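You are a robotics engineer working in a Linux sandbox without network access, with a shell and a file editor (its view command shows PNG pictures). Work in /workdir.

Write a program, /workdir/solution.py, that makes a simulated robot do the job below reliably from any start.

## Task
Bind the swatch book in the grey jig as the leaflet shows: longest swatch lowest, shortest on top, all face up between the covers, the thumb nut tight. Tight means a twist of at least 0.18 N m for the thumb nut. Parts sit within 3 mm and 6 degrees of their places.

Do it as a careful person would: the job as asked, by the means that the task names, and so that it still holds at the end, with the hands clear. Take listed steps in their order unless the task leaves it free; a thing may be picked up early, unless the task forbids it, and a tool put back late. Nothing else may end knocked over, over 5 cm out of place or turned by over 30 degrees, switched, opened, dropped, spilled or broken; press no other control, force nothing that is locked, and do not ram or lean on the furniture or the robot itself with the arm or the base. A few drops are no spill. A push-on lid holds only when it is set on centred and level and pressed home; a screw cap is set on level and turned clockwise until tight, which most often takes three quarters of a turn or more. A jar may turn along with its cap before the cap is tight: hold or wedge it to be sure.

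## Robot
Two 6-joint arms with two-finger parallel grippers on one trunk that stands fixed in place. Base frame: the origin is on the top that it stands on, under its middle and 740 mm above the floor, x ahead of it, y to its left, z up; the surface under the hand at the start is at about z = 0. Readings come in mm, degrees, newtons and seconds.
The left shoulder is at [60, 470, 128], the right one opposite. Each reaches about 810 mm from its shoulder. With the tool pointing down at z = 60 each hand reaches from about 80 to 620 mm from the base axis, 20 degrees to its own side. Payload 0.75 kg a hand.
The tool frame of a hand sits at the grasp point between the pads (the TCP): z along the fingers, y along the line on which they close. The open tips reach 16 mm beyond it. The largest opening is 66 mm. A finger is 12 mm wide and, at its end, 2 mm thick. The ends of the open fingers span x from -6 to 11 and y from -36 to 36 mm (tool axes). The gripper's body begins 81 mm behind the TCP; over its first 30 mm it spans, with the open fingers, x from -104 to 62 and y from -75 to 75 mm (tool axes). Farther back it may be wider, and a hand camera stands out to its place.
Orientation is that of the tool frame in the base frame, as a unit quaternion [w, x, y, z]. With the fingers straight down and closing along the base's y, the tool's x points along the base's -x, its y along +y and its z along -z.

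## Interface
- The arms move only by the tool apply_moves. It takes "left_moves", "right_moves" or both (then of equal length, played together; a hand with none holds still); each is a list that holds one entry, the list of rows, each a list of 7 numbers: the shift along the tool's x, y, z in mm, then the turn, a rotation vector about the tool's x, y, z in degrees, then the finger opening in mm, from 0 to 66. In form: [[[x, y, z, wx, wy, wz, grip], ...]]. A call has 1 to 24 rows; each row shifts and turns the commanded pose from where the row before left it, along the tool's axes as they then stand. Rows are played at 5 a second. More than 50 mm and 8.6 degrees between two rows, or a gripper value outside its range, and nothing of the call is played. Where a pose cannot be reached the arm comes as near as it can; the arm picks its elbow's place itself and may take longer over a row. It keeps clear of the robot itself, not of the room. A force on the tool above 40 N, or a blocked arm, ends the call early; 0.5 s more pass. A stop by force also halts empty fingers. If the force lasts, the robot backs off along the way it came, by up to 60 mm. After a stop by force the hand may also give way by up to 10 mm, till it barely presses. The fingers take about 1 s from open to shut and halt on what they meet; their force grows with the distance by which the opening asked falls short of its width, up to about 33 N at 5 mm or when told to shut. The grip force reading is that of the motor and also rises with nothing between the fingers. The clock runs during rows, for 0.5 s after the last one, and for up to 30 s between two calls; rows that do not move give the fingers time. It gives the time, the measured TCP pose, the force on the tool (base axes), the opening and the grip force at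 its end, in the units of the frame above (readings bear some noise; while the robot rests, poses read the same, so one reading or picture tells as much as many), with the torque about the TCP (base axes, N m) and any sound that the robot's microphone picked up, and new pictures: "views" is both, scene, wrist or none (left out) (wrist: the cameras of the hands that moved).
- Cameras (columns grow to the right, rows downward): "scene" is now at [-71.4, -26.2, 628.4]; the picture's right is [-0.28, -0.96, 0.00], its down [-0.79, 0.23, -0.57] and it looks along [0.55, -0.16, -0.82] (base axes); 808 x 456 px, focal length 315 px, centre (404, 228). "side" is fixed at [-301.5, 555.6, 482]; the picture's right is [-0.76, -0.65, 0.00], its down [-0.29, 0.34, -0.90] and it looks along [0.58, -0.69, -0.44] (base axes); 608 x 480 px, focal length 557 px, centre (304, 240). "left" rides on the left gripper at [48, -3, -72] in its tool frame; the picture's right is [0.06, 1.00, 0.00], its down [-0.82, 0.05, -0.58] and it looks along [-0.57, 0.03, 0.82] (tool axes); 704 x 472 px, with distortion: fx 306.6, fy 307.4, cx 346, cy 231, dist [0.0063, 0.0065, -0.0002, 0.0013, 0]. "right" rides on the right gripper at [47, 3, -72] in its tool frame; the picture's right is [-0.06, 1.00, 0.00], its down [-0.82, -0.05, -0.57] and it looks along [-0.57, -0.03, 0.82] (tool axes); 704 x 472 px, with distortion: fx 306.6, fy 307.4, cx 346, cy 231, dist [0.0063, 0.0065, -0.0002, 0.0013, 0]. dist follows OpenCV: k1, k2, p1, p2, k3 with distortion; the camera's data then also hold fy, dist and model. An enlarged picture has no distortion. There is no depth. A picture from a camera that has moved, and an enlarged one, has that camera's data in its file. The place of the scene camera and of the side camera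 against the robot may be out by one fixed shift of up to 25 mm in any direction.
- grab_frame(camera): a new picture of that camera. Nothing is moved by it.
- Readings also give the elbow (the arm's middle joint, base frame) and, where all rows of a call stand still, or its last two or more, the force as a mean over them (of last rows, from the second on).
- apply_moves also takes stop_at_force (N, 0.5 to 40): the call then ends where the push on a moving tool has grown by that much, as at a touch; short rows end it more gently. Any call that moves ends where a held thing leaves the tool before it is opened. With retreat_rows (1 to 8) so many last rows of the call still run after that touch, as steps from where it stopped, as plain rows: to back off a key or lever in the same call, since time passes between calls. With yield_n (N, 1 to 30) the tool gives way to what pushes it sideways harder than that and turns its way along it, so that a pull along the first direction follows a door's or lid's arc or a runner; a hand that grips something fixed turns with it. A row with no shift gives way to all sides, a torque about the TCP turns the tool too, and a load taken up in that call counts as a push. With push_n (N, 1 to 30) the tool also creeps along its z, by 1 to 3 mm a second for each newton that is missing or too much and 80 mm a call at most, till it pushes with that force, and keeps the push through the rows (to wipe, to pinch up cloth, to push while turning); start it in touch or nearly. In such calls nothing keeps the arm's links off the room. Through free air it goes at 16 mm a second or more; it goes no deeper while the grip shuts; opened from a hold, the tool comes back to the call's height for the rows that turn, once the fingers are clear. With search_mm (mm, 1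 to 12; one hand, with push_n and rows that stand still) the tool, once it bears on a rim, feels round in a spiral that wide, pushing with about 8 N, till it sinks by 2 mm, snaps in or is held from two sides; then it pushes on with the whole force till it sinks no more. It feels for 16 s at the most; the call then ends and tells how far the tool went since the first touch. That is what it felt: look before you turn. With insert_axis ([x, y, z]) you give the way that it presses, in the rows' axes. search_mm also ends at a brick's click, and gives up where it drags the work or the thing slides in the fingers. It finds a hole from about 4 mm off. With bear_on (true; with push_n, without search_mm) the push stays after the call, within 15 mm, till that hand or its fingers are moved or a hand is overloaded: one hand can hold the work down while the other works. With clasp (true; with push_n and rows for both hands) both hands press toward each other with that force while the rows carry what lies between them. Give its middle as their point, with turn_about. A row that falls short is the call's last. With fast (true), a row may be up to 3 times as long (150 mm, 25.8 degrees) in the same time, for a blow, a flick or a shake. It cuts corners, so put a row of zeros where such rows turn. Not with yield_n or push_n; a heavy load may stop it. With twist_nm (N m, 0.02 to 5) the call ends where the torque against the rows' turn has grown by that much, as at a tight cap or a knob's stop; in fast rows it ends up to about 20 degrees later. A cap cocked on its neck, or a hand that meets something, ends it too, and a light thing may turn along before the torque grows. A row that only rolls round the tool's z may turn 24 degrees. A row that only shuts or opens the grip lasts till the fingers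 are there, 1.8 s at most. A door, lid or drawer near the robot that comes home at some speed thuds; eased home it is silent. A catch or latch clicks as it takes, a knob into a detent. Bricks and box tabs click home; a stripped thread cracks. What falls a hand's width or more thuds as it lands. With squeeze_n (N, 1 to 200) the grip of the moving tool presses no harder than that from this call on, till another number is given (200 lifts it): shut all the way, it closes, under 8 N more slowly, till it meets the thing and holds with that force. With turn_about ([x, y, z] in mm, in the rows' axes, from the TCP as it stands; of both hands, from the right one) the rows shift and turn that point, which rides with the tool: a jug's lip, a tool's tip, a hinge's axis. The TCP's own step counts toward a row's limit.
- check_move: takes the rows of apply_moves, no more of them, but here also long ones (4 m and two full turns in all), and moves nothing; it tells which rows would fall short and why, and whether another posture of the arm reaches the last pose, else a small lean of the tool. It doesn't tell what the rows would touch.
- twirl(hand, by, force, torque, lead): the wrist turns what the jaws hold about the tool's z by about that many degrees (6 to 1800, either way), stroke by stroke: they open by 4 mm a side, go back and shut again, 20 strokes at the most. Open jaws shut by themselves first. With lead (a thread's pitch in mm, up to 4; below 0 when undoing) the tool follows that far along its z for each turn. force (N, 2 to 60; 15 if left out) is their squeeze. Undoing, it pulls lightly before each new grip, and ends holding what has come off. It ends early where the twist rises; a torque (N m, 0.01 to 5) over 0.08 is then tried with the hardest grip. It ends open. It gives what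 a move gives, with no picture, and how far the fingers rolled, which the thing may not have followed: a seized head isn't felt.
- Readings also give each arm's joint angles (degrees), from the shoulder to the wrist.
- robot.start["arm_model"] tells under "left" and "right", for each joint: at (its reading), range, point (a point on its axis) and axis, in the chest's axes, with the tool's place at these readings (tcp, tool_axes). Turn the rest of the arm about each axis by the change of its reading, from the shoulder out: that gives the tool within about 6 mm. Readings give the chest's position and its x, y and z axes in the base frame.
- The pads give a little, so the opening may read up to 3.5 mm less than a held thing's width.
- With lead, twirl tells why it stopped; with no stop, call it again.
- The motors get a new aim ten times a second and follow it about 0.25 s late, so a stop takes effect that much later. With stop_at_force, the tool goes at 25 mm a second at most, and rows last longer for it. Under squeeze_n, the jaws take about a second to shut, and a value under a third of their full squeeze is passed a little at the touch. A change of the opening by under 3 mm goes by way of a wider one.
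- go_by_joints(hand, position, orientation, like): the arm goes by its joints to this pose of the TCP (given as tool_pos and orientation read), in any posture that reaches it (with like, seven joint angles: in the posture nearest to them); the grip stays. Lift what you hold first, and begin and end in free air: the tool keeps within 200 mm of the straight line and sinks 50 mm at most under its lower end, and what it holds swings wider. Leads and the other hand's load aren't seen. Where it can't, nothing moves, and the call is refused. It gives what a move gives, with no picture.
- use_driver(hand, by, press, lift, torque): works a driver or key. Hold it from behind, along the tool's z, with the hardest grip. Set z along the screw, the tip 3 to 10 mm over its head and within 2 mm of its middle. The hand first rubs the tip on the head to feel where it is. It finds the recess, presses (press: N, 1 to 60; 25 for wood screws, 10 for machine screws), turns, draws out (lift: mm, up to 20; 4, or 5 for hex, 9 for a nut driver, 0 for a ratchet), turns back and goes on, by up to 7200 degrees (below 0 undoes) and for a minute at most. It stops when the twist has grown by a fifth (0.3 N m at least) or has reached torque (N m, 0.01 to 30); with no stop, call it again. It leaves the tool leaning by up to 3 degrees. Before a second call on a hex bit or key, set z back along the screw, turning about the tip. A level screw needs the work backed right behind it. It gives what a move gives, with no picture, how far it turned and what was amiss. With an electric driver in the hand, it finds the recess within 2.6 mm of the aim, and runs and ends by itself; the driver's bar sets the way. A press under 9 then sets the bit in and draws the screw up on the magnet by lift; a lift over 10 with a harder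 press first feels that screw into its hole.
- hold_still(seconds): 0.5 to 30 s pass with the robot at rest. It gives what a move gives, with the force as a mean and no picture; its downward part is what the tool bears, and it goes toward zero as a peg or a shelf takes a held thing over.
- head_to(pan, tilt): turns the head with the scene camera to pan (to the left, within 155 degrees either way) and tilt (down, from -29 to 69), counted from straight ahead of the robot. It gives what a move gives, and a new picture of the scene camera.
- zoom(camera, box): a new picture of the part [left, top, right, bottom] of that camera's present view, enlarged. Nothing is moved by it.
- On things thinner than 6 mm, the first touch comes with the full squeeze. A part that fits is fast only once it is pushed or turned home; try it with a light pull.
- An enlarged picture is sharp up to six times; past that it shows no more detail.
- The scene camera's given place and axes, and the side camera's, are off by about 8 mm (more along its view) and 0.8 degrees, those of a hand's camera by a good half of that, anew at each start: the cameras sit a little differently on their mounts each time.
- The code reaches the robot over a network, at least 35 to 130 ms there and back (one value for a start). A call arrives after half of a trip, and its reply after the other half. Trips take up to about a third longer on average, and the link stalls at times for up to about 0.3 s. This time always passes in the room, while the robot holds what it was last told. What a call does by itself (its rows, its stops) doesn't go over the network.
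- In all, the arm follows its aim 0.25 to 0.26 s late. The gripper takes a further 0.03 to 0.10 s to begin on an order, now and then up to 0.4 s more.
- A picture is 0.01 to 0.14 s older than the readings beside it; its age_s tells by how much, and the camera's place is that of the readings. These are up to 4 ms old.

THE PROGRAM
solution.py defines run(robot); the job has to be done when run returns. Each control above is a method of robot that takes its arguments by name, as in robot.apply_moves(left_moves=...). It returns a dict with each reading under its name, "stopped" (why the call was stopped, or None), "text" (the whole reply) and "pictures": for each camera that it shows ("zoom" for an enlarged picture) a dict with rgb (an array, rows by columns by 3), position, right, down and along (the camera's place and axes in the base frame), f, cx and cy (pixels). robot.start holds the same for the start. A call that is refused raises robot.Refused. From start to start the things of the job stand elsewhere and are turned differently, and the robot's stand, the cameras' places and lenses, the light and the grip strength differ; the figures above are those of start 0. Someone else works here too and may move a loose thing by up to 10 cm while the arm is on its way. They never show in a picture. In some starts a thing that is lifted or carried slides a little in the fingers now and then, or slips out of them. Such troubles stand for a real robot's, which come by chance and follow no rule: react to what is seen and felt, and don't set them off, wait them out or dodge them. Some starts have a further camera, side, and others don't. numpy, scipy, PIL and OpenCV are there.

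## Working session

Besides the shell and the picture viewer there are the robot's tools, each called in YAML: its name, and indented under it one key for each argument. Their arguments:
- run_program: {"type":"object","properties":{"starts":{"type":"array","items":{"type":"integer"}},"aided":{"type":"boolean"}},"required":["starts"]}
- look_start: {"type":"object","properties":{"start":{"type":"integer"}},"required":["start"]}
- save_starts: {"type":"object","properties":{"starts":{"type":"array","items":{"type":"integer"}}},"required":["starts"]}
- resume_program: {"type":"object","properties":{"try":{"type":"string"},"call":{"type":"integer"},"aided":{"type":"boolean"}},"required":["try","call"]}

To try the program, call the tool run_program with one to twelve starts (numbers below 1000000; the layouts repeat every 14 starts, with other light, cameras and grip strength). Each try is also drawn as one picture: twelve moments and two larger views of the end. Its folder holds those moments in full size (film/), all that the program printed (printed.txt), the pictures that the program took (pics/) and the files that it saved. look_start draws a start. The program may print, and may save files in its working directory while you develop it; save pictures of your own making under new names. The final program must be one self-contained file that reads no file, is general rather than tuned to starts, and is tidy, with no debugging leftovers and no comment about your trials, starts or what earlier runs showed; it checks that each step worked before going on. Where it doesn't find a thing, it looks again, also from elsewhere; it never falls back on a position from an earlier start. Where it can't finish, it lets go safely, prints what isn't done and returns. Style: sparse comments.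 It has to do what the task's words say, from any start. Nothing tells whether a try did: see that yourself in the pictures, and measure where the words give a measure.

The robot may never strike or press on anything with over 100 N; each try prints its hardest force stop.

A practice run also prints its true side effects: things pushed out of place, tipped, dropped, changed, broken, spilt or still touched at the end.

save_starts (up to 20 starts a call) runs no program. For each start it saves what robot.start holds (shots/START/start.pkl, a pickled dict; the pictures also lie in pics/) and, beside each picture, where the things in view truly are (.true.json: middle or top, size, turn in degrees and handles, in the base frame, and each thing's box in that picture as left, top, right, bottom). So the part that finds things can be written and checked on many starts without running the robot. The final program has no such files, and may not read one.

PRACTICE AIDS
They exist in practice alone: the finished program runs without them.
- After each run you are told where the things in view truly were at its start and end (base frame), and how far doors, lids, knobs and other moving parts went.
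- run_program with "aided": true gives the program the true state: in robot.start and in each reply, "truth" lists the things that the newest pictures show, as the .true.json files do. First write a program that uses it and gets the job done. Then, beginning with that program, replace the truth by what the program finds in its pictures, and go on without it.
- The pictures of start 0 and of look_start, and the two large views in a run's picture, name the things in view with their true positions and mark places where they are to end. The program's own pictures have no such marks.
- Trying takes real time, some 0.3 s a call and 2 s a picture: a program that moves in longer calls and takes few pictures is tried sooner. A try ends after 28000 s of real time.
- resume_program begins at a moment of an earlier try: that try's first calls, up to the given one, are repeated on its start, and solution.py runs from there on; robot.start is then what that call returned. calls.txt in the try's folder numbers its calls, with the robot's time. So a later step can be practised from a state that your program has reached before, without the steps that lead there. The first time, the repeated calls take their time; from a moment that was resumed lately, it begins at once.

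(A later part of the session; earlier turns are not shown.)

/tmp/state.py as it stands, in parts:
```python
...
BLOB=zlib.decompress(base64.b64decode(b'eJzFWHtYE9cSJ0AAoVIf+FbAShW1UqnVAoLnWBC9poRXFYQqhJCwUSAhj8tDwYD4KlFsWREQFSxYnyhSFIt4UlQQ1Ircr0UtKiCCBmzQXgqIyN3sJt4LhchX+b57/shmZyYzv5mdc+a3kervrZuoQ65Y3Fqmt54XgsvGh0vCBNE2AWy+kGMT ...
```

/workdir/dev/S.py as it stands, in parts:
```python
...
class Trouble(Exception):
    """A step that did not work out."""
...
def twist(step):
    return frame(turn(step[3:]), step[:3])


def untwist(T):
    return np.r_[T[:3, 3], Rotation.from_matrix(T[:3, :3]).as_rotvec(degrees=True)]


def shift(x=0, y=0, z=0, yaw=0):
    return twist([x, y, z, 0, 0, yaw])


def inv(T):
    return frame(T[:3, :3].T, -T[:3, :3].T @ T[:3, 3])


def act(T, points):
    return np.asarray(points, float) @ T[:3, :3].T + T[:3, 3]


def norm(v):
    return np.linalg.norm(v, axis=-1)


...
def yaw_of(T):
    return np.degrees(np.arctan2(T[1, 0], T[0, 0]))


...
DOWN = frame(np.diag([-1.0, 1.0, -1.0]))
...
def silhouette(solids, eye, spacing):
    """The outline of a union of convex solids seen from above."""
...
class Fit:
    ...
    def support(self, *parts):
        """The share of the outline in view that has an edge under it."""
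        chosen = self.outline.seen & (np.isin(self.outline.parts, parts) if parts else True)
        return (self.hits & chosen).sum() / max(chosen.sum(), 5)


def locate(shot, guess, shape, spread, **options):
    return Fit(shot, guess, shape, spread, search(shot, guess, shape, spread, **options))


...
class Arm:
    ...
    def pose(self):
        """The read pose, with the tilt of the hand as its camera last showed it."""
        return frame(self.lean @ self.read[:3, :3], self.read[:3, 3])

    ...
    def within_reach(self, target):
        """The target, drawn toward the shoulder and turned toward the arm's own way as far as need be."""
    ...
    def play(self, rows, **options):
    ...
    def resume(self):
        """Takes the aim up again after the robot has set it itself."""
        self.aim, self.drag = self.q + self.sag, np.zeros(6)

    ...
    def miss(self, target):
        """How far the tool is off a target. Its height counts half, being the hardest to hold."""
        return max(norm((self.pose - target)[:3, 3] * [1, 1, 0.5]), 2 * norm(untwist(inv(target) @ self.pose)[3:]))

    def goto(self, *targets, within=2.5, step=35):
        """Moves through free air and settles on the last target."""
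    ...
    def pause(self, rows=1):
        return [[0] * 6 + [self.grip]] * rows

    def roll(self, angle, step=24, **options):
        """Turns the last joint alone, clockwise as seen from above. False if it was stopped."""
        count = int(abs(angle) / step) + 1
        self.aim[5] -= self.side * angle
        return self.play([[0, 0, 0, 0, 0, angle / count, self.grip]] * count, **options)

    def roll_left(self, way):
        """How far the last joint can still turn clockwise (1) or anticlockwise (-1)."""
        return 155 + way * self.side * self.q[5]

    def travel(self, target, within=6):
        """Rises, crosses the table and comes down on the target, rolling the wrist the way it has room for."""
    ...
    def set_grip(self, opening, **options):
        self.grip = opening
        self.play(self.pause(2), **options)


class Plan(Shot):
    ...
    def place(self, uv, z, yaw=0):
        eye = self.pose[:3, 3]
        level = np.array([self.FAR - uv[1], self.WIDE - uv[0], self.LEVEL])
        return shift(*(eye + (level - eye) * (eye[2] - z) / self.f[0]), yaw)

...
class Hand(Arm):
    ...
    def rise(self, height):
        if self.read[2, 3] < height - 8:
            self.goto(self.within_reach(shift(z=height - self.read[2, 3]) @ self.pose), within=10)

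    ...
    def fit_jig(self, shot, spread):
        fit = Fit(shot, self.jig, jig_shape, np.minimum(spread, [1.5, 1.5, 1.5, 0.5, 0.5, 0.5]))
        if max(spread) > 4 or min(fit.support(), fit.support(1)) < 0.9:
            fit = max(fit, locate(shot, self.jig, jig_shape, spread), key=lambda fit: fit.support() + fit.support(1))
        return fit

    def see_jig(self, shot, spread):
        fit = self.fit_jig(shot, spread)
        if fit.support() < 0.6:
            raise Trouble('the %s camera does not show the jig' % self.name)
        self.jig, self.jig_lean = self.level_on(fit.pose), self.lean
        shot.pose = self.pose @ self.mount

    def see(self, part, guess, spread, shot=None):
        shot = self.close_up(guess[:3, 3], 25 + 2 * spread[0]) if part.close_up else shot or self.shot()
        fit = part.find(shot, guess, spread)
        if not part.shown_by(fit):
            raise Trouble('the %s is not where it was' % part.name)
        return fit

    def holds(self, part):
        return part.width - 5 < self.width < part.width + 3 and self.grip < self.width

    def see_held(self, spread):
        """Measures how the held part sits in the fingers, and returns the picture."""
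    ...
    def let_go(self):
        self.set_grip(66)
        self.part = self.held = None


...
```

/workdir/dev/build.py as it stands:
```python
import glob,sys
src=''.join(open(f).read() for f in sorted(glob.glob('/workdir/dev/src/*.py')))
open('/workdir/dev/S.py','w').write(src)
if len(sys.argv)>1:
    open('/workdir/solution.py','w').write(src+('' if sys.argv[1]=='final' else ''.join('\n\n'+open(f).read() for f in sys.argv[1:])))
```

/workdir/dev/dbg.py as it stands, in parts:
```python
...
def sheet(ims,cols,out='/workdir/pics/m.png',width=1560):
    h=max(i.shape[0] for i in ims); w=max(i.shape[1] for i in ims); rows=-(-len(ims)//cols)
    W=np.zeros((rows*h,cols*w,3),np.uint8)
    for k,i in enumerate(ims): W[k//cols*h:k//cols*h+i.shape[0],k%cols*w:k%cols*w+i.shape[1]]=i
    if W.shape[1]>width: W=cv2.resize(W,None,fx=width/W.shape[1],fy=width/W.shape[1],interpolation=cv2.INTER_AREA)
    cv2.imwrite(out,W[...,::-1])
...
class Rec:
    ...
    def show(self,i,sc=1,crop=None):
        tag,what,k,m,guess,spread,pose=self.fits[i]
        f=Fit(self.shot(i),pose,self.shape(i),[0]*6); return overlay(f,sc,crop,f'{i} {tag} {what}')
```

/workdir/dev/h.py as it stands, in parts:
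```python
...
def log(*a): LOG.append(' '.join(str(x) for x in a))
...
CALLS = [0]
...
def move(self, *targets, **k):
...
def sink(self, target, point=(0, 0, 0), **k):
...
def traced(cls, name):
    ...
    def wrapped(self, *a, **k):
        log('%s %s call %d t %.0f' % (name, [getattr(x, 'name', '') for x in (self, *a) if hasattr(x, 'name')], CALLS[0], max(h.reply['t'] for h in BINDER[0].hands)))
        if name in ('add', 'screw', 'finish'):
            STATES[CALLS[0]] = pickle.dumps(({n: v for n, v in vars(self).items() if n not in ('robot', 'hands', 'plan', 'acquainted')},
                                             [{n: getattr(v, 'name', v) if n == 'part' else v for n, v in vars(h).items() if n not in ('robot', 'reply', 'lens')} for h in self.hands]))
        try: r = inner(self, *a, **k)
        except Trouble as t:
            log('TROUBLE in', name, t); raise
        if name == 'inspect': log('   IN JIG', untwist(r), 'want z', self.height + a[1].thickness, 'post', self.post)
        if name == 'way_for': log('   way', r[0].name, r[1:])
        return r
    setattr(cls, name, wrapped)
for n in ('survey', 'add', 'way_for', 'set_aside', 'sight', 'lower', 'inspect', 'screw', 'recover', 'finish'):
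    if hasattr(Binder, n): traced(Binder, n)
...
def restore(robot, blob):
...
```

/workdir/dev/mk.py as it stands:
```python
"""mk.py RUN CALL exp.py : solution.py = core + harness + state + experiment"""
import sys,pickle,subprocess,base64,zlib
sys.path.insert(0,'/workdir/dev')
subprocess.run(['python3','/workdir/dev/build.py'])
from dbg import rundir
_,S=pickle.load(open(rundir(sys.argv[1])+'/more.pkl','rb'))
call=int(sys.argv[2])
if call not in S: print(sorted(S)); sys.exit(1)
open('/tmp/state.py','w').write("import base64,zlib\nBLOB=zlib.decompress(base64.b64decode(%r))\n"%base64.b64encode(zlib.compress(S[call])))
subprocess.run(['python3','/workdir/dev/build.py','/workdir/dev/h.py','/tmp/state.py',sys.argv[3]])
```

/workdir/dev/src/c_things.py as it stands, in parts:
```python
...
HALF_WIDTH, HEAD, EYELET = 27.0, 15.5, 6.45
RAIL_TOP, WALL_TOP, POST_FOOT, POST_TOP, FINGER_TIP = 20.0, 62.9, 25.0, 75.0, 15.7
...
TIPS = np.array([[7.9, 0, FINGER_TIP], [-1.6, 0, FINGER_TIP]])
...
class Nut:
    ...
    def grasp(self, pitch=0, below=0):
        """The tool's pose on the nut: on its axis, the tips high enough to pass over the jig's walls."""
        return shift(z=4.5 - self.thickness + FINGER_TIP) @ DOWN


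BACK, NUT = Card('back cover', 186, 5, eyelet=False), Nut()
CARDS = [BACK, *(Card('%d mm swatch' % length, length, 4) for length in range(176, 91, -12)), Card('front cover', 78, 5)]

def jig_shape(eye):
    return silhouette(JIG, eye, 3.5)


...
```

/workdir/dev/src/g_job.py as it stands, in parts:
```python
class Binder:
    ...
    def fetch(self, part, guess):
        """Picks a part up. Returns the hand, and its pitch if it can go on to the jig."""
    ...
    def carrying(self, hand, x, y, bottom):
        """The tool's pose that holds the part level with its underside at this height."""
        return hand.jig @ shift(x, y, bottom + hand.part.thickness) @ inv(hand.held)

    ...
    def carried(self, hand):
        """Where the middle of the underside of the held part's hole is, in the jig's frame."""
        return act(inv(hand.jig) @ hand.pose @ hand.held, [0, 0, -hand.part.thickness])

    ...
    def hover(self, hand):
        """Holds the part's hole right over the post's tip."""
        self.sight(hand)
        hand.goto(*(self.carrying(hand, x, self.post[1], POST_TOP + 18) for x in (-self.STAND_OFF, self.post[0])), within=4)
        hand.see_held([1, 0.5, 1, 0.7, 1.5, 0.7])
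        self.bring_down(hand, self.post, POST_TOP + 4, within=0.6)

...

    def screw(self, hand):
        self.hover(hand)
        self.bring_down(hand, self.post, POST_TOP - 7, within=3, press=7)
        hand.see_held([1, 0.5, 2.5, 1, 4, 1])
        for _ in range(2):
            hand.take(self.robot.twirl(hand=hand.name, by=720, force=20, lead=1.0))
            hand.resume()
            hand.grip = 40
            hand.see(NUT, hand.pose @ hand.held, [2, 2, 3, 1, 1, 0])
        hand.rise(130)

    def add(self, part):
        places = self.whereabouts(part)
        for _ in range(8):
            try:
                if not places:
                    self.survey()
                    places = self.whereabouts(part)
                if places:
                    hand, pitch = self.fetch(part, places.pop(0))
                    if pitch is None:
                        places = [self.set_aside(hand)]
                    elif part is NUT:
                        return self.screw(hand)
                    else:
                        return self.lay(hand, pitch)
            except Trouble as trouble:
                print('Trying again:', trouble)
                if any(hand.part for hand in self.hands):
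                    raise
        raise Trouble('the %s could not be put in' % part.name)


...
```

```bash
cd /workdir; cat runs/025*/log.txt | grep -v '^  #' | cut -c1-300
```

```text
   free call 3 tool [-4.4  1.8 84.2  0.2  0.8 10.6] F [0.1, 1.5, 0.5] Mz 0.1 w 24.7 ff 22.0 [(370, -50, 71, -13, 1), (347, -48, 62, -94, 1), (293, -43, 49, -95, 1)]
   0.1 call 5 tool [ -6.8   3.3  84.5  -0.2   1.  -48.9] F [-2.0, -0.4, 0.1] Mz 0.26 w 24.7 ff 21.9 [(370, -50, 71, -52, 1), (346, -48, 62, -95, 1), (293, -42, 49, -96, 1)]
   open call 9 tool [-6.3  2.4 84.4  0.2  1.  21.6] F [-0.6, 0.0, -0.5] Mz 0.06 w 43.8 ff 0.0 [(370, -50, 71, -51, 1), (346, -48, 62, -95, 1), (293, -42, 49, -96, 1)]
   shut call 11 tool [-6.1  1.4 84.1  0.   1.  21.6] F [-2.0, -1.0, -0.1] Mz 0.12 w 24.4 ff 22.2 [(370, -50, 71, -51, 1), (346, -48, 62, -95, 1), (293, -42, 49, -96, 1)]
  STOPPED apply_moves stopped in row 9 (right hand): the torque grew by the amount asked; the commanded pose is now the measured one
   0.12 call 13 tool [-6.   1.8 84.1 -0.   0.9 -1.5] F [1.5, 2.4, 3.7] Mz -0.09 w 24.9 ff 21.9 [(370, -50, 71, -55, 1), (346, -48, 62, -95, 1), (293, -42, 49, -96, 1)]
   open call 17 tool [-5.4  1.7 85.5  0.5  0.8 70.5] F [0.2, 0.8, 0.6] Mz 0.05 w 44.0 ff 0.0 [(370, -50, 71, -55, 1), (346, -48, 62, -95, 1), (293, -42, 49, -96, 1)]
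   shut call 19 tool [-5.1  1.6 85.5  0.4  0.7 70.1] F [0.4, -0.4, 0.8] Mz 0.01 w 25.2 ff 21.6 [(370, -50, 71, -55, 1), (346, -48, 62, -95, 1), (293, -42, 49, -96, 1)]
  STOPPED apply_moves stopped in row 3 (right hand): the torque grew by the amount asked; the commanded pose is now the measured one
   0.15 call 21 tool [-5.   2.2 85.7  0.5  0.6 64.2] F [1.3, 2.0, 0.3] Mz -0.12 w 24.7 ff 22.3 [(370, -50, 71, -55, 1), (346, -48, 62, -94, 1), (293, -42, 49, -96, 1)]
   open call 25 tool [ -4.9   1.5  84.5   0.8   0.4 135.8] F [-0.4, -0.8, -1.2] Mz 0.03 w 43.6 ff 0.1 [(370, -50, 71, -55, 1), (346, -48, 62, -94, 1), (293, -42, 49, -96, 1)]
   shut call 27 tool [ -4.8   1.6  84.5   0.6   0.4 135.6] F [1.0, 1.4, -0.1] Mz 0.06 w 24.8 ff 21.7 [(370, -50, 71, -55, 1), (346, -48, 62, -94, 1), (293, -42, 49, -96, 1)]
  STOPPED apply_moves stopped in row 11 (right hand): the torque grew by the amount asked; the commanded pose is now the measured one
   0.18 call 29 tool [ -2.2  -3.4  84.2   0.1   1.5 110.5] F [2.6, 1.0, 3.1] Mz -0.09 w 23.9 ff 21.9 [(370, -50, 71, -56, 1), (346, -48, 61, -94, 1), (293, -42, 49, -95, 1)]
   open call 33 tool [  -1.8   -2.9   84.1   -1.    -1.2 -177.8] F [2.8, 5.0, 1.3] Mz 0.08 w 43.9 ff 0.0 [(370, -50, 71, -56, 1), (346, -48, 61, -94, 1), (293, -43, 49, -95, 1)]
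   shut call 35 tool [  -6.4    0.5   84.2   -1.2   -1.1 -177.5] F [0.6, 1.1, 0.2] Mz 0.06 w 24.8 ff 22.6 [(367, -51, 71, -51, 1), (343, -52, 62, -89, 1), (289, -51, 49, -90, 1)]
  STOPPED apply_moves stopped in row 13 (right hand): the torque grew by the amount asked; the commanded pose is now the measured one
   0.21 call 37 tool [ -3.   -1.4  84.5   0.5   1.1 147.9] F [1.2, 1.6, 2.0] Mz -0.13 w 23.5 ff 21.7 [(366, -50, 71, -64, 1), (343, -47, 62, -96, 1), (289, -40, 49, -97, 1)]
   open call 41 tool [  -3.4   -1.7   83.6   -1.1   -0.5 -139.7] F [-0.6, -0.8, -1.7] Mz 0.05 w 44.1 ff 0.0 [(366, -50, 71, -64, 1), (343, -47, 62, -96, 1), (289, -40, 49, -97, 1)]
   shut call 43 tool [  -7.2    2.1   83.8   -1.2    0.1 -139.6] F [-0.1, 2.7, 0.1] Mz 0.08 w 24.7 ff 21.7 [(367, -50, 71, -63, 2), (343, -48, 62, -95, 2), (290, -42, 49, -96, 1)]
  STOPPED apply_moves stopped in row 9 (right hand): the torque grew by the amount asked; the commanded pose is now the measured one
   0.24 call 45 tool [  -4.8    2.7   83.9   -0.6   -0.1 -162.8] F [2.0, 3.0, 1.3] Mz -0.09 w 24.6 ff 22.2 [(367, -50, 71, -69, 1), (343, -47, 62, -96, 1), (290, -40, 49, -97, 1)]
   open call 49 tool [  -4.7    2.3   83.9   -0.5   -0.1 -132.3] F [0.6, -0.6, 0.6] Mz 0.09 w 44.3 ff 0.0 [(367, -50, 71, -69, 1), (343, -47, 62, -96, 1), (290, -41, 49, -97, 1)]
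   shut call 51 tool [  -7.     3.2   83.8   -0.5   -0.2 -132.4] F [0.3, 0.7, 0.2] Mz 0.02 w 24.4 ff 22.0 [(367, -50, 71, -69, 1), (343, -47, 62, -95, 1), (290, -41, 49, -97, 1)]
  STOPPED apply_moves stopped in row 9 (right hand): the torque grew by the amount asked; the commanded pose is now the measured one
   0.27 call 53 tool [  -4.3    4.3   83.5    0.2    0.1 -154.4] F [2.0, 1.7, 0.7] Mz -0.08 w 23.7 ff 21.8 [(366, -50, 71, -71, 1), (343, -47, 62, -95, 1), (289, -41, 49, -97, 1)]
   open call 57 tool [  -4.4    3.2   83.3   -0.1   -0.3 -132.2] F [-1.3, -2.3, -0.8] Mz 0.04 w 43.4 ff 0.1 [(366, -50, 71, -71, 1), (343, -47, 62, -95, 1), (290, -41, 49, -96, 1)]
   shut call 59 tool [  -5.2    4.9   83.1    0.2   -0.  -132.2] F [0.7, 1.0, -0.4] Mz 0.06 w 23.6 ff 21.9 [(367, -50, 71, -71, 1), (343, -47, 62, -95, 1), (290, -41, 49, -97, 1)]
  STOPPED apply_moves stopped in row 9 (right hand): the torque grew by the amount asked; the commanded pose is now the measured one
   0.30 call 61 tool [  -4.1    5.3   83.1    0.6    0.  -152.1] F [2.6, 2.9, 0.5] Mz -0.08 w 23.2 ff 21.9 [(365, -50, 71, -74, 1), (342, -47, 62, -95, 1), (288, -41, 49, -96, 1)]
   open call 65 tool [  -4.9    3.3   82.8    0.1   -0.8 -131.9] F [-2.1, -3.9, -0.5] Mz 0.06 w 44.3 ff 0.0 [(366, -50, 71, -74, 1), (342, -47, 61, -95, 1), (289, -41, 49, -96, 1)]
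   shut call 67 tool [  -6.7    5.1   83.     0.1   -0.5 -131.8] F [-1.4, -1.0, 0.3] Mz 0.02 w 23.7 ff 21.5 [(366, -50, 71, -74, 1), (342, -47, 62, -95, 1), (289, -41, 49, -96, 1)]
  STOPPED apply_moves stopped in row 10 (right hand): the torque grew by the amount asked; the commanded pose is now the measured one
   0.35 call 69 tool [  -5.4    4.9   83.     0.7   -0.6 -157.6] F [1.7, 1.5, 1.4] Mz -0.12 w 23.4 ff 21.7 [(364, -50, 71, -77, 1), (341, -46, 62, -97, 1), (287, -38, 49, -99, 1)]
   open call 73 tool [  -5.1    4.3   83.     0.6   -0.9 -131.3] F [-0.2, -1.4, -0.3] Mz 0.09 w 44.3 ff 0.0 [(364, -50, 71, -77, 1), (341, -46, 62, -97, 1), (287, -38, 49, -99, 1)]
   shut call 75 tool [  -6.7    6.7   83.1    0.8   -0.6 -131.5] F [-1.1, -1.6, 0.7] Mz 0.08 w 23.4 ff 22.2 [(364, -50, 71, -76, 1), (341, -47, 62, -96, 1), (287, -39, 49, -98, 1)]
  STOPPED apply_moves stopped in row 12 (right hand): the held thing left the tool; the commanded pose is now the measured one
   0.45 call 77 tool [  -6.1    7.7   83.1    1.4   -0.1 -160. ] F [2.0, 3.0, 1.5] Mz -0.04 w 0.1 ff 16.6 [(350, -51, 71, -71, 1), (326, -51, 62, -90, 1), (272, -50, 49, -91, 1)]
   end call 79 tool [  -6.6    7.    83.1    1.3   -0.3 -159.9] F [0.5, 2.5, 0.0] Mz 0.0 w 65.7 ff 0.0 [(350, -51, 71, -71, 1), (326, -51, 62, -90, 1), (272, -50, 49, -91, 1)]
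END real 179 calls 79
```

```bash
cd /workdir/dev; python3 - <<'E'
import re
p='src/c_things.py'; s=open(p).read()
s=s.replace('''        return shift(z=4.5 - self.thickness + FINGER_TIP) @ DOWN
''','''        return shift(0.8, 0, 4.5 - self.thickness + FINGER_TIP) @ DOWN
''')
s=s.replace('''

def jig_shape(eye):''','''TOPS = RAIL_TOP + np.cumsum([card.thickness + 0.17 for card in CARDS])


def book_shape(eye):
    """The stairs that the cards' tails make in the jig. Each card's two sides are a part; all tail edges are the last."""
    pieces = []
    for index, card in enumerate(CARDS):
        points, tangents, _ = silhouette([card.solid + [0, 0, TOPS[index]]], eye, 1.5)
        bare = points[:, 0] < HEAD - (CARDS[index + 1].length + 1 if index + 1 < len(CARDS) else 45)
        side = np.abs(tangents[:, 0]) > 0.5
        keep = bare & (side | (np.arange(len(points)) % 4 == 0))
        pieces.append((points[keep], tangents[keep], np.where(side, index, len(CARDS))[keep]))
    return tuple(np.concatenate(column) for column in zip(*pieces))


def jig_shape(eye):''',1)
open(p,'w').write(s)

p='src/g_job.py'; s=open(p).read()
a=s.index('    def screw(self, hand):'); b=s.index('    def add(self, part):')
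s=s[:a]+'''    def see_book(self, hand):
        """The pile's pose in the jig, and whether every card lies in line with it."""
        hand.rise(self.CRUISE)
        hand.travel(hand.within_reach(hand.jig @ shift(-135, 0, 125) @ DOWN))
        shot = hand.shot()
        hand.see_jig(shot, [4, 4, 4, 1, 1, 1])
        fit = locate(shot, hand.jig, book_shape, [2.5, 0.7, 0.7, 0, 0, 2.5], gaps=(3, 2, 1.4, 1), rate=crispness)
        if fit.support() < 0.5:
            raise Trouble('the book does not show in the jig')
        return inv(hand.jig) @ fit.pose, min(map(fit.support, range(len(CARDS)))) > 0.4

    def pinch(self, hand, book, x, z):
        """Squeezes the pile by its sides onto the jig's middle line, with the fingertips at this place."""
        grasp = shift(x, 0, z) @ twist([0, 0, 0, 0, -hand.pitch, 0]) @ DOWN @ shift(*-TIPS.mean(0))
        hand.goto(hand.jig @ book @ shift(z=TOPS[-1] + 12 - z) @ grasp, within=3)
        fit = hand.fit_jig(hand.shot(), [3, 3, 3, 0.4, 0.4, 0.4])
        if fit.support() > 0.6:
            hand.jig = fit.pose
        if hand.sink(hand.jig @ book @ grasp, TIPS.mean(0), within=1.5, press=7):
            hand.sink(hand.jig @ shift(book[0, 3]) @ grasp, TIPS.mean(0), within=0.7)
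            hand.set_grip(0)
            if book[0, 3] < -1:
                hand.move(hand.jig @ shift(0.5) @ grasp, step=8, learn=False)
            hand.let_go()
        hand.rise(self.CRUISE)

    def square_up(self, hand, loose):
        """Lines the pile up with the jig. Loose cards take a squeeze at two heights, as the fingers bear at their tips."""
        for squeezes in range(5):
            book, even = self.see_book(hand)
            astray = norm(act(book, [[0, 0, 0], [-80, 0, 0]]) - [[0, 0, 0], [-80, 0, 0]])
            if astray.max() < 1.3 + 0.3 * squeezes and (not loose or squeezes and (even or squeezes > 1)):
                return
            self.pinch(hand, book, -100, RAIL_TOP + 2)
            if loose:
                self.pinch(hand, np.eye(4), -55, TOPS[3] + 1)
        raise Trouble('the book does not lie square in the jig')

    def start_nut(self, hand):
        """Sets the held nut on the thread, feeling round if it meets the post's tip."""
        for _ in range(4):
            self.hover(hand)
            hand.play(hand.pause(6), push_n=5, search_mm=4)
            hand.resume()
            hand.see_held([1, 0.5, 2.5, 1, 4, 1])
            if self.carried(hand)[2] < POST_TOP - 3:
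                return
            hand.goto(*(self.carrying(hand, x, 0, POST_TOP + 14) for x in (0, -self.STAND_OFF)), within=6)
        raise Trouble('the thumb nut does not go onto the post')

    def take_hold(self, hand, nut, spare):
        """Lets the nut go, turns the hand back to within so much of its stop and grips anew. Returns the nut's pose."""
        hand.set_grip(46)
        hand.roll(spare - hand.roll_left(-1))
        nut = hand.see(NUT, shift(*nut[:3, 3], yaw_of(hand.pose @ DOWN)), [2, 2, 3]).pose
        grasp = nut @ NUT.grasp()
        for _ in range(3):
            if hand.miss(grasp) > 3.5 or hand.pose[2, 3] < grasp[2, 3] - 2.5:
                hand.goto(shift(z=8) @ grasp)
            hand.sink(grasp, (0, 0, 10), within=1.2)
            if norm((act(hand.pose, [0, 0, 10]) - act(grasp, [0, 0, 10]))[:2]) < 1.6:
                break
        hand.set_grip(0)
        if not hand.holds(NUT):
            raise Trouble('the fingers missed the thumb nut')
        return nut

    def screw(self, hand):
        """Runs the nut down stroke by stroke, then tightens it until the twist has stopped the hand twice."""
        def resists(angle, step, twist_nm):
            return not hand.roll(angle, step, twist_nm=twist_nm) and 'torque' in hand.reply['stopped']

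        self.start_nut(hand)
        nut, levels, stops = hand.pose @ hand.held, [0.28, 0.28, 0.26, 0.24, 0.22, 0.21], 0
        seated = resists(min(hand.roll_left(1), 90), 14, 0.1)
        for _ in range(24):
            nut = self.take_hold(hand, nut, 35 if seated else 0)
            gap = (inv(hand.jig) @ nut)[2, 3] - NUT.thickness - self.height
            if not seated or gap > 2:
                seated = resists(hand.roll_left(1), 14, 0.1)
                continue
            stops += resists(60, 3, levels.pop(0))
            if stops == 2 or not levels:
                break
        hand.let_go()
        hand.rise(self.CRUISE + 15)
        if not stops:
            raise Trouble('the thumb nut does not get tight')

'''+s[b:]
open(p,'w').write(s)
p='h.py'; s=open(p).read()
s=s.replace("'screw', 'recover', 'finish'):","'screw', 'recover', 'finish', 'square_up', 'pinch', 'see_book', 'take_hold'):")
s=s.replace("        if name == 'way_for'","        if name == 'see_book': log('   BOOK', untwist(r[0]), r[1])\n        if name == 'take_hold': log('   NUT', untwist(inv(a[0].jig) @ r)[:3], 'in tool', (inv(a[0].pose) @ r)[:3, 3], 'w', a[0].width, 'ff', a[0].reply[a[0].name + '_finger_force'])\n        if name == 'way_for'")
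s=s.replace("('add', 'screw', 'finish')","('add', 'screw', 'finish', 'square_up')")
open(p,'w').write(s)
E
cat > e12.py <<'E'
def experiment(robot):
    b = restore(robot, BLOB); h = b.hands[1]
    def state(tag):
        r = robot.grab_frame(camera='scene'); t = {x['name']: x for x in r['truth']}
        log('  ', tag, 'call', CALLS[0], [(k[:5], *map(int, t[k]['centre']), int(t[k]['yaw'])) for k in t if 'swatch' in k or 'cover' in k or 'nut' in k])
    state('before')
    b.square_up(h, True); state('squared')
    h, _ = b.fetch(NUT, shift(466, -336, 15) @ inv(h.offset))
    b.screw(h); state('screwed')
    b.square_up(h, False); state('end')
E
python3 mk.py 017_start4 564 e12.py
```

```text
(no output)
```

resume_program:
  try: "017_start4"
  call: 564
  aided: true

```text
start 4: the program ran to its end; ended at 843 s after 64 calls; force stops 0; side effects: none; picture: runs/026_start4/film.png
truly, at the start (base frame, mm): back cover middle [409.0, 121.0, 43.0], turned 4.0 degrees; grey swatch middle [244.0, -279.0, 18.0], turned -93.0 degrees; blue swatch middle [206.0, 235.0, 18.0], turned -67.0 degrees; green swatch middle [276.0, 80.0, 18.0], turned -67.0 degrees; yellow swatch middle [255.0, -450.0, 18.0], turned -93.0 degrees; orange swatch middle [190.0, 320.0, 18.0], turned -67.0 degrees; pink swatch middle [278.0, -195.0, 18.0], turned -93.0 degrees; purple swatch middle [276.0, -365.0, 18.0], turned -93.0 degrees; white swatch middle [271.0, 170.0, 18.0], turned -67.0 degrees; front cover middle [453.0, -240.0, 19.0], turned -170.0 degrees; thumb nut middle [468.0, -334.0, 8.0], turned -98.0 degrees; card rest middle [409.0, 121.0, 8.0], turned 4.0 degrees; card rest middle [242.0, -321.0, 8.0], turned -93.0 degrees; card rest middle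 [222.0, 196.0, 8.0], turned -67.0 degrees; card rest middle [453.0, -240.0, 8.0], turned -170.0 degrees; leaflet middle [640.0, 11.0, 133.0], turned -89.0 degrees
truly, at the end (base frame, mm): back cover middle [298.0, -51.0, 47.0], turned -90.0 degrees; grey swatch middle [302.0, -51.0, 27.0], turned -90.0 degrees; blue swatch middle [309.0, -51.0, 31.0], turned -90.0 degrees; green swatch middle [314.0, -51.0, 35.0], turned -90.0 degrees; yellow swatch middle [321.0, -51.0, 39.0], turned -90.0 degrees; orange swatch middle [327.0, -51.0, 43.0], turned -90.0 degrees; pink swatch middle [332.0, -51.0, 48.0], turned -90.0 degrees; purple swatch middle [338.0, -51.0, 52.0], turned -89.0 degrees; white swatch middle [345.0, -51.0, 56.0], turned -89.0 degrees; front cover middle [351.0, -50.0, 61.0], turned -88.0 degrees; thumb nut middle [524.0, -336.0, 8.0], turned -88.0 degrees; card rest middle [451.0, -241.0, 8.0], turned -170.0 degrees; card rest middle [242.0, -321.0, 8.0], turned -93.0 degrees; rolled sock middle [322.0, 485.0, 22.0], turned -23.0 degrees; rolled sock middle [250.0, 485.0, 22.0], turned -90.0 degrees; card rest middle [222.0, 196.0, 8.0], turned -67.0 degrees
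~~~~~~~~^^^^^^^^^^^^^^^^^^^^^^^^^^^^^^^^^^^^^^
  File "solution.py", line 791, in see
    raise Trouble('the %s is not where it was' % part.name)
<run_path>.Trouble: the thumb nut is not where it was
```

```bash
cd /workdir; cat runs/026*/log.txt | cut -c1-330
```

```text
   before call 1 [('back ', 297, -49, 47, -90), ('grey ', 301, -52, 27, -89), ('blue ', 309, -50, 31, -90), ('green', 314, -50, 35, -90), ('yello', 320, -50, 39, -91), ('orang', 326, -50, 43, -90), ('pink ', 331, -49, 48, -92), ('purpl', 337, -50, 52, -91), ('white', 344, -50, 56, -91), ('front', 350, -50, 61, -90), ('thumb', 46
square_up ['right'] call 1 t 0
see_book ['right'] call 1 t 0
  #0 see_jig/fit_jig jig_shape [370.9 -47.5   0.5   0.1   0.2  -1.9] d [-1.3 -1.4 -0.3  0.1  0.2 -0. ] sup [1.0, 1.0]
  #1 square_up/see_book book_shape [372.4 -47.5   0.4  -0.   -0.   -1.8] d [ 1.1  0.3 -0.5 -0.  -0.   0.1] sup [0.08, 0.64, 1.0, 0.71, 0.21, 1.0, 0.71, 0.86, 0.5, 1.0, 0.57]
   BOOK [ 1.1  0.3 -0.5 -0.  -0.   0.1] False
pinch ['right'] call 4 t 768
  #2 pinch/fit_jig jig_shape [372.  -47.1   0.9  -0.1  -0.2  -1.9] d [ 0.7  0.7 -0.1 -0.1 -0.2  0. ] sup [1.0, 1.0]
    sink square_up/pinch True -2.9,-0.1,54.2 0.5,0.6,47.3 0.1,0.8,37.8 0.6,-2.8,27.2 0.5,0.6,18.7 0.5,0.7,10.2 0.5,0.8,4.8 0.6,0.6,2.2 0.3,-0.0,0.3 rot [ 0.5  0.  -0. ] F [-0.1, 0.8, 1.8] elbow 86
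    sink square_up/pinch True 0.3,0.1,-0.2 rot [0.5 0.  0.1] F [-0.1, 0.8, 1.8] elbow 86
pinch ['right'] call 17 t 784
  #3 pinch/fit_jig jig_shape [373.  -45.7   1.   -0.2  -0.2  -1.9] d [ 1.   1.4  0.2 -0.1 -0.   0. ] sup [1.0, 1.0]
    sink square_up/pinch True -1.4,-1.4,37.3 1.6,-0.5,29.6 1.4,0.2,20.7 -0.2,0.4,12.4 0.8,-0.3,5.7 -0.8,0.4,3.1 -0.4,0.5,1.4 -0.5,0.2,-0.8 rot [0.7 0.2 0.1] F [-0.7, 1.5, 2.5] elbow 78
    sink square_up/pinch True -0.5,0.2,-0.8 rot [0.7 0.2 0.1] F [-0.7, 1.5, 2.5] elbow 78
see_book ['right'] call 29 t 797
  #4 see_jig/fit_jig jig_shape [371.4 -47.7   0.9   0.   -0.   -1.9] d [-1.6 -2.  -0.2  0.2  0.2 -0. ] sup [1.0, 1.0]
  #5 square_up/see_book book_shape [372.5 -47.9   0.8   0.   -0.   -1.8] d [ 1.2 -0.2 -0.   0.  -0.   0.2] sup [0.0, 0.64, 1.0, 1.0, 1.0, 1.0, 1.0, 0.43, 0.0, 0.93, 0.56]
   BOOK [ 1.2 -0.2 -0.   0.  -0.   0.2] False
pinch ['right'] call 31 t 800
  #6 pinch/fit_jig jig_shape [372.  -47.    0.7  -0.1  -0.1  -1.9] d [ 0.6  0.7 -0.2 -0.1 -0.1 -0. ] sup [1.0, 1.0]
    sink square_up/pinch True 0.3,0.3,53.9 1.1,-0.2,47.9 0.6,-0.4,37.9 -0.3,0.5,27.5 0.7,0.2,20.6 0.3,-0.3,10.5 -0.5,-0.5,5.1 0.5,0.1,1.9 0.3,-0.7,0.3 rot [ 0.3  0.3 -0.2] F [-0.4, 2.2, 1.0] elbow 86
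    sink square_up/pinch True 0.3,-1.1,0.3 -0.6,0.2,-0.1 rot [ 0.7  0.6 -0. ] F [-0.4, 1.3, 1.7] elbow 86
pinch ['right'] call 46 t 818
  #7 pinch/fit_jig jig_shape [372.8 -46.1   1.1  -0.2  -0.2  -1.9] d [ 0.8  1.   0.4 -0.1 -0.   0. ] sup [1.0, 1.0]
    sink square_up/pinch True -1.5,-0.8,37.7 0.5,0.3,30.0 0.8,0.4,21.9 -0.6,-0.4,11.7 0.8,0.3,5.5 0.2,-0.5,2.1 0.0,-0.2,0.8 rot [0.5 0.2 0.3] F [-0.4, 1.3, 1.7] elbow 78
    sink square_up/pinch True 0.0,-0.2,0.8 rot [0.5 0.2 0.3] F [-0.4, 1.3, 1.7] elbow 78
see_book ['right'] call 57 t 830
  #8 see_jig/fit_jig jig_shape [371.3 -47.7   0.9  -0.    0.   -1.9] d [-1.5 -1.7 -0.2  0.2  0.2 -0. ] sup [1.0, 1.0]
  #9 square_up/see_book book_shape [371.5 -48.6   0.8   0.   -0.   -1.9] d [ 0.2 -0.9 -0.2  0.  -0.   0.1] sup [1.0, 1.0, 1.0, 1.0, 1.0, 1.0, 1.0, 0.5, 0.0, 0.93, 0.71]
   BOOK [ 0.2 -0.9 -0.2  0.  -0.   0.1] False
   squared call 60 [('back ', 298, -51, 47, -90), ('grey ', 302, -51, 27, -90), ('blue ', 309, -51, 31, -90), ('green', 314, -51, 35, -90), ('yello', 321, -51, 39, -90), ('orang', 327, -51, 43, -90), ('pink ', 332, -51, 48, -90), ('purpl', 338, -51, 52, -89), ('white', 345, -51, 56, -89), ('front', 351, -50, 61, -88), ('thumb', 
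way_for ['thumb nut'] call 60 t 832
   way right (0, True)
  #10 experiment/fetch thumb nut [ 468.1 -335.7   18.1    0.     0.   -70.4] d [-0.   0.   0.1  0.  -0.   0.2] sup [0.72, 0.98]
seize ['right', 'thumb nut'] call 62 t 839
  #11 fetch/seize thumb nut [ 479.3 -337.6   18.8   -0.    -0.   -70.2] d [0. 0. 0. 0. 0. 0.] sup [0.0, 0.0]
TROUBLE in seize the thumb nut is not where it was
Traceback (most recent call last):
  File "solution.py", line 1252, in run
    try: (globals().get('experiment') or _run)(Counting(robot))
         ~~~~~~~~~~~~~~~~~~~~~~~~~~~~~~~~~~~~~^^^^^^^^^^^^^^^^^
  File "solution.py", line 1280, in experiment
    h, _ = b.fetch(NUT, shift(466, -336, 15) @ inv(h.offset))
           ~~~~~~~^^^^^^^^^^^^^^^^^^^^^^^^^^^^^^^^^^^^^^^^^^^
  File "solution.py", line 930, in fetch
    hand.seize(part, pose, pitch)
    ~~~~~~~~~~^^^^^^^^^^^^^^^^^^^
  File "solution.py", line 1234, in wrapped
    try: r = inner(self, *a, **k)
             ~~~~~^^^^^^^^^^^^^^^
  File "solution.py", line 813, in seize
    pose = self.see(part, pose, [4, 4, 4, 1.5, 1.5, 1.5]).pose
           ~~~~~~~~^^^^^^^^^^^^^^^^^^^^^^^^^^^^^^^^^^^^^^
  File "solution.py", line 791, in see
    raise Trouble('the %s is not where it was' % part.name)
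<run_path>.Trouble: the thumb nut is not where it was

END real 78 calls 64
```

```bash
cd /workdir/dev; python3 build.py; python3 - <<'E'
from dbg import *
r=Rec('026_start4'); sheet([r.show(1,2,(200,100,520,472)),r.show(9,2,(200,100,520,472))],2)
E
```

```text
(no output)
```

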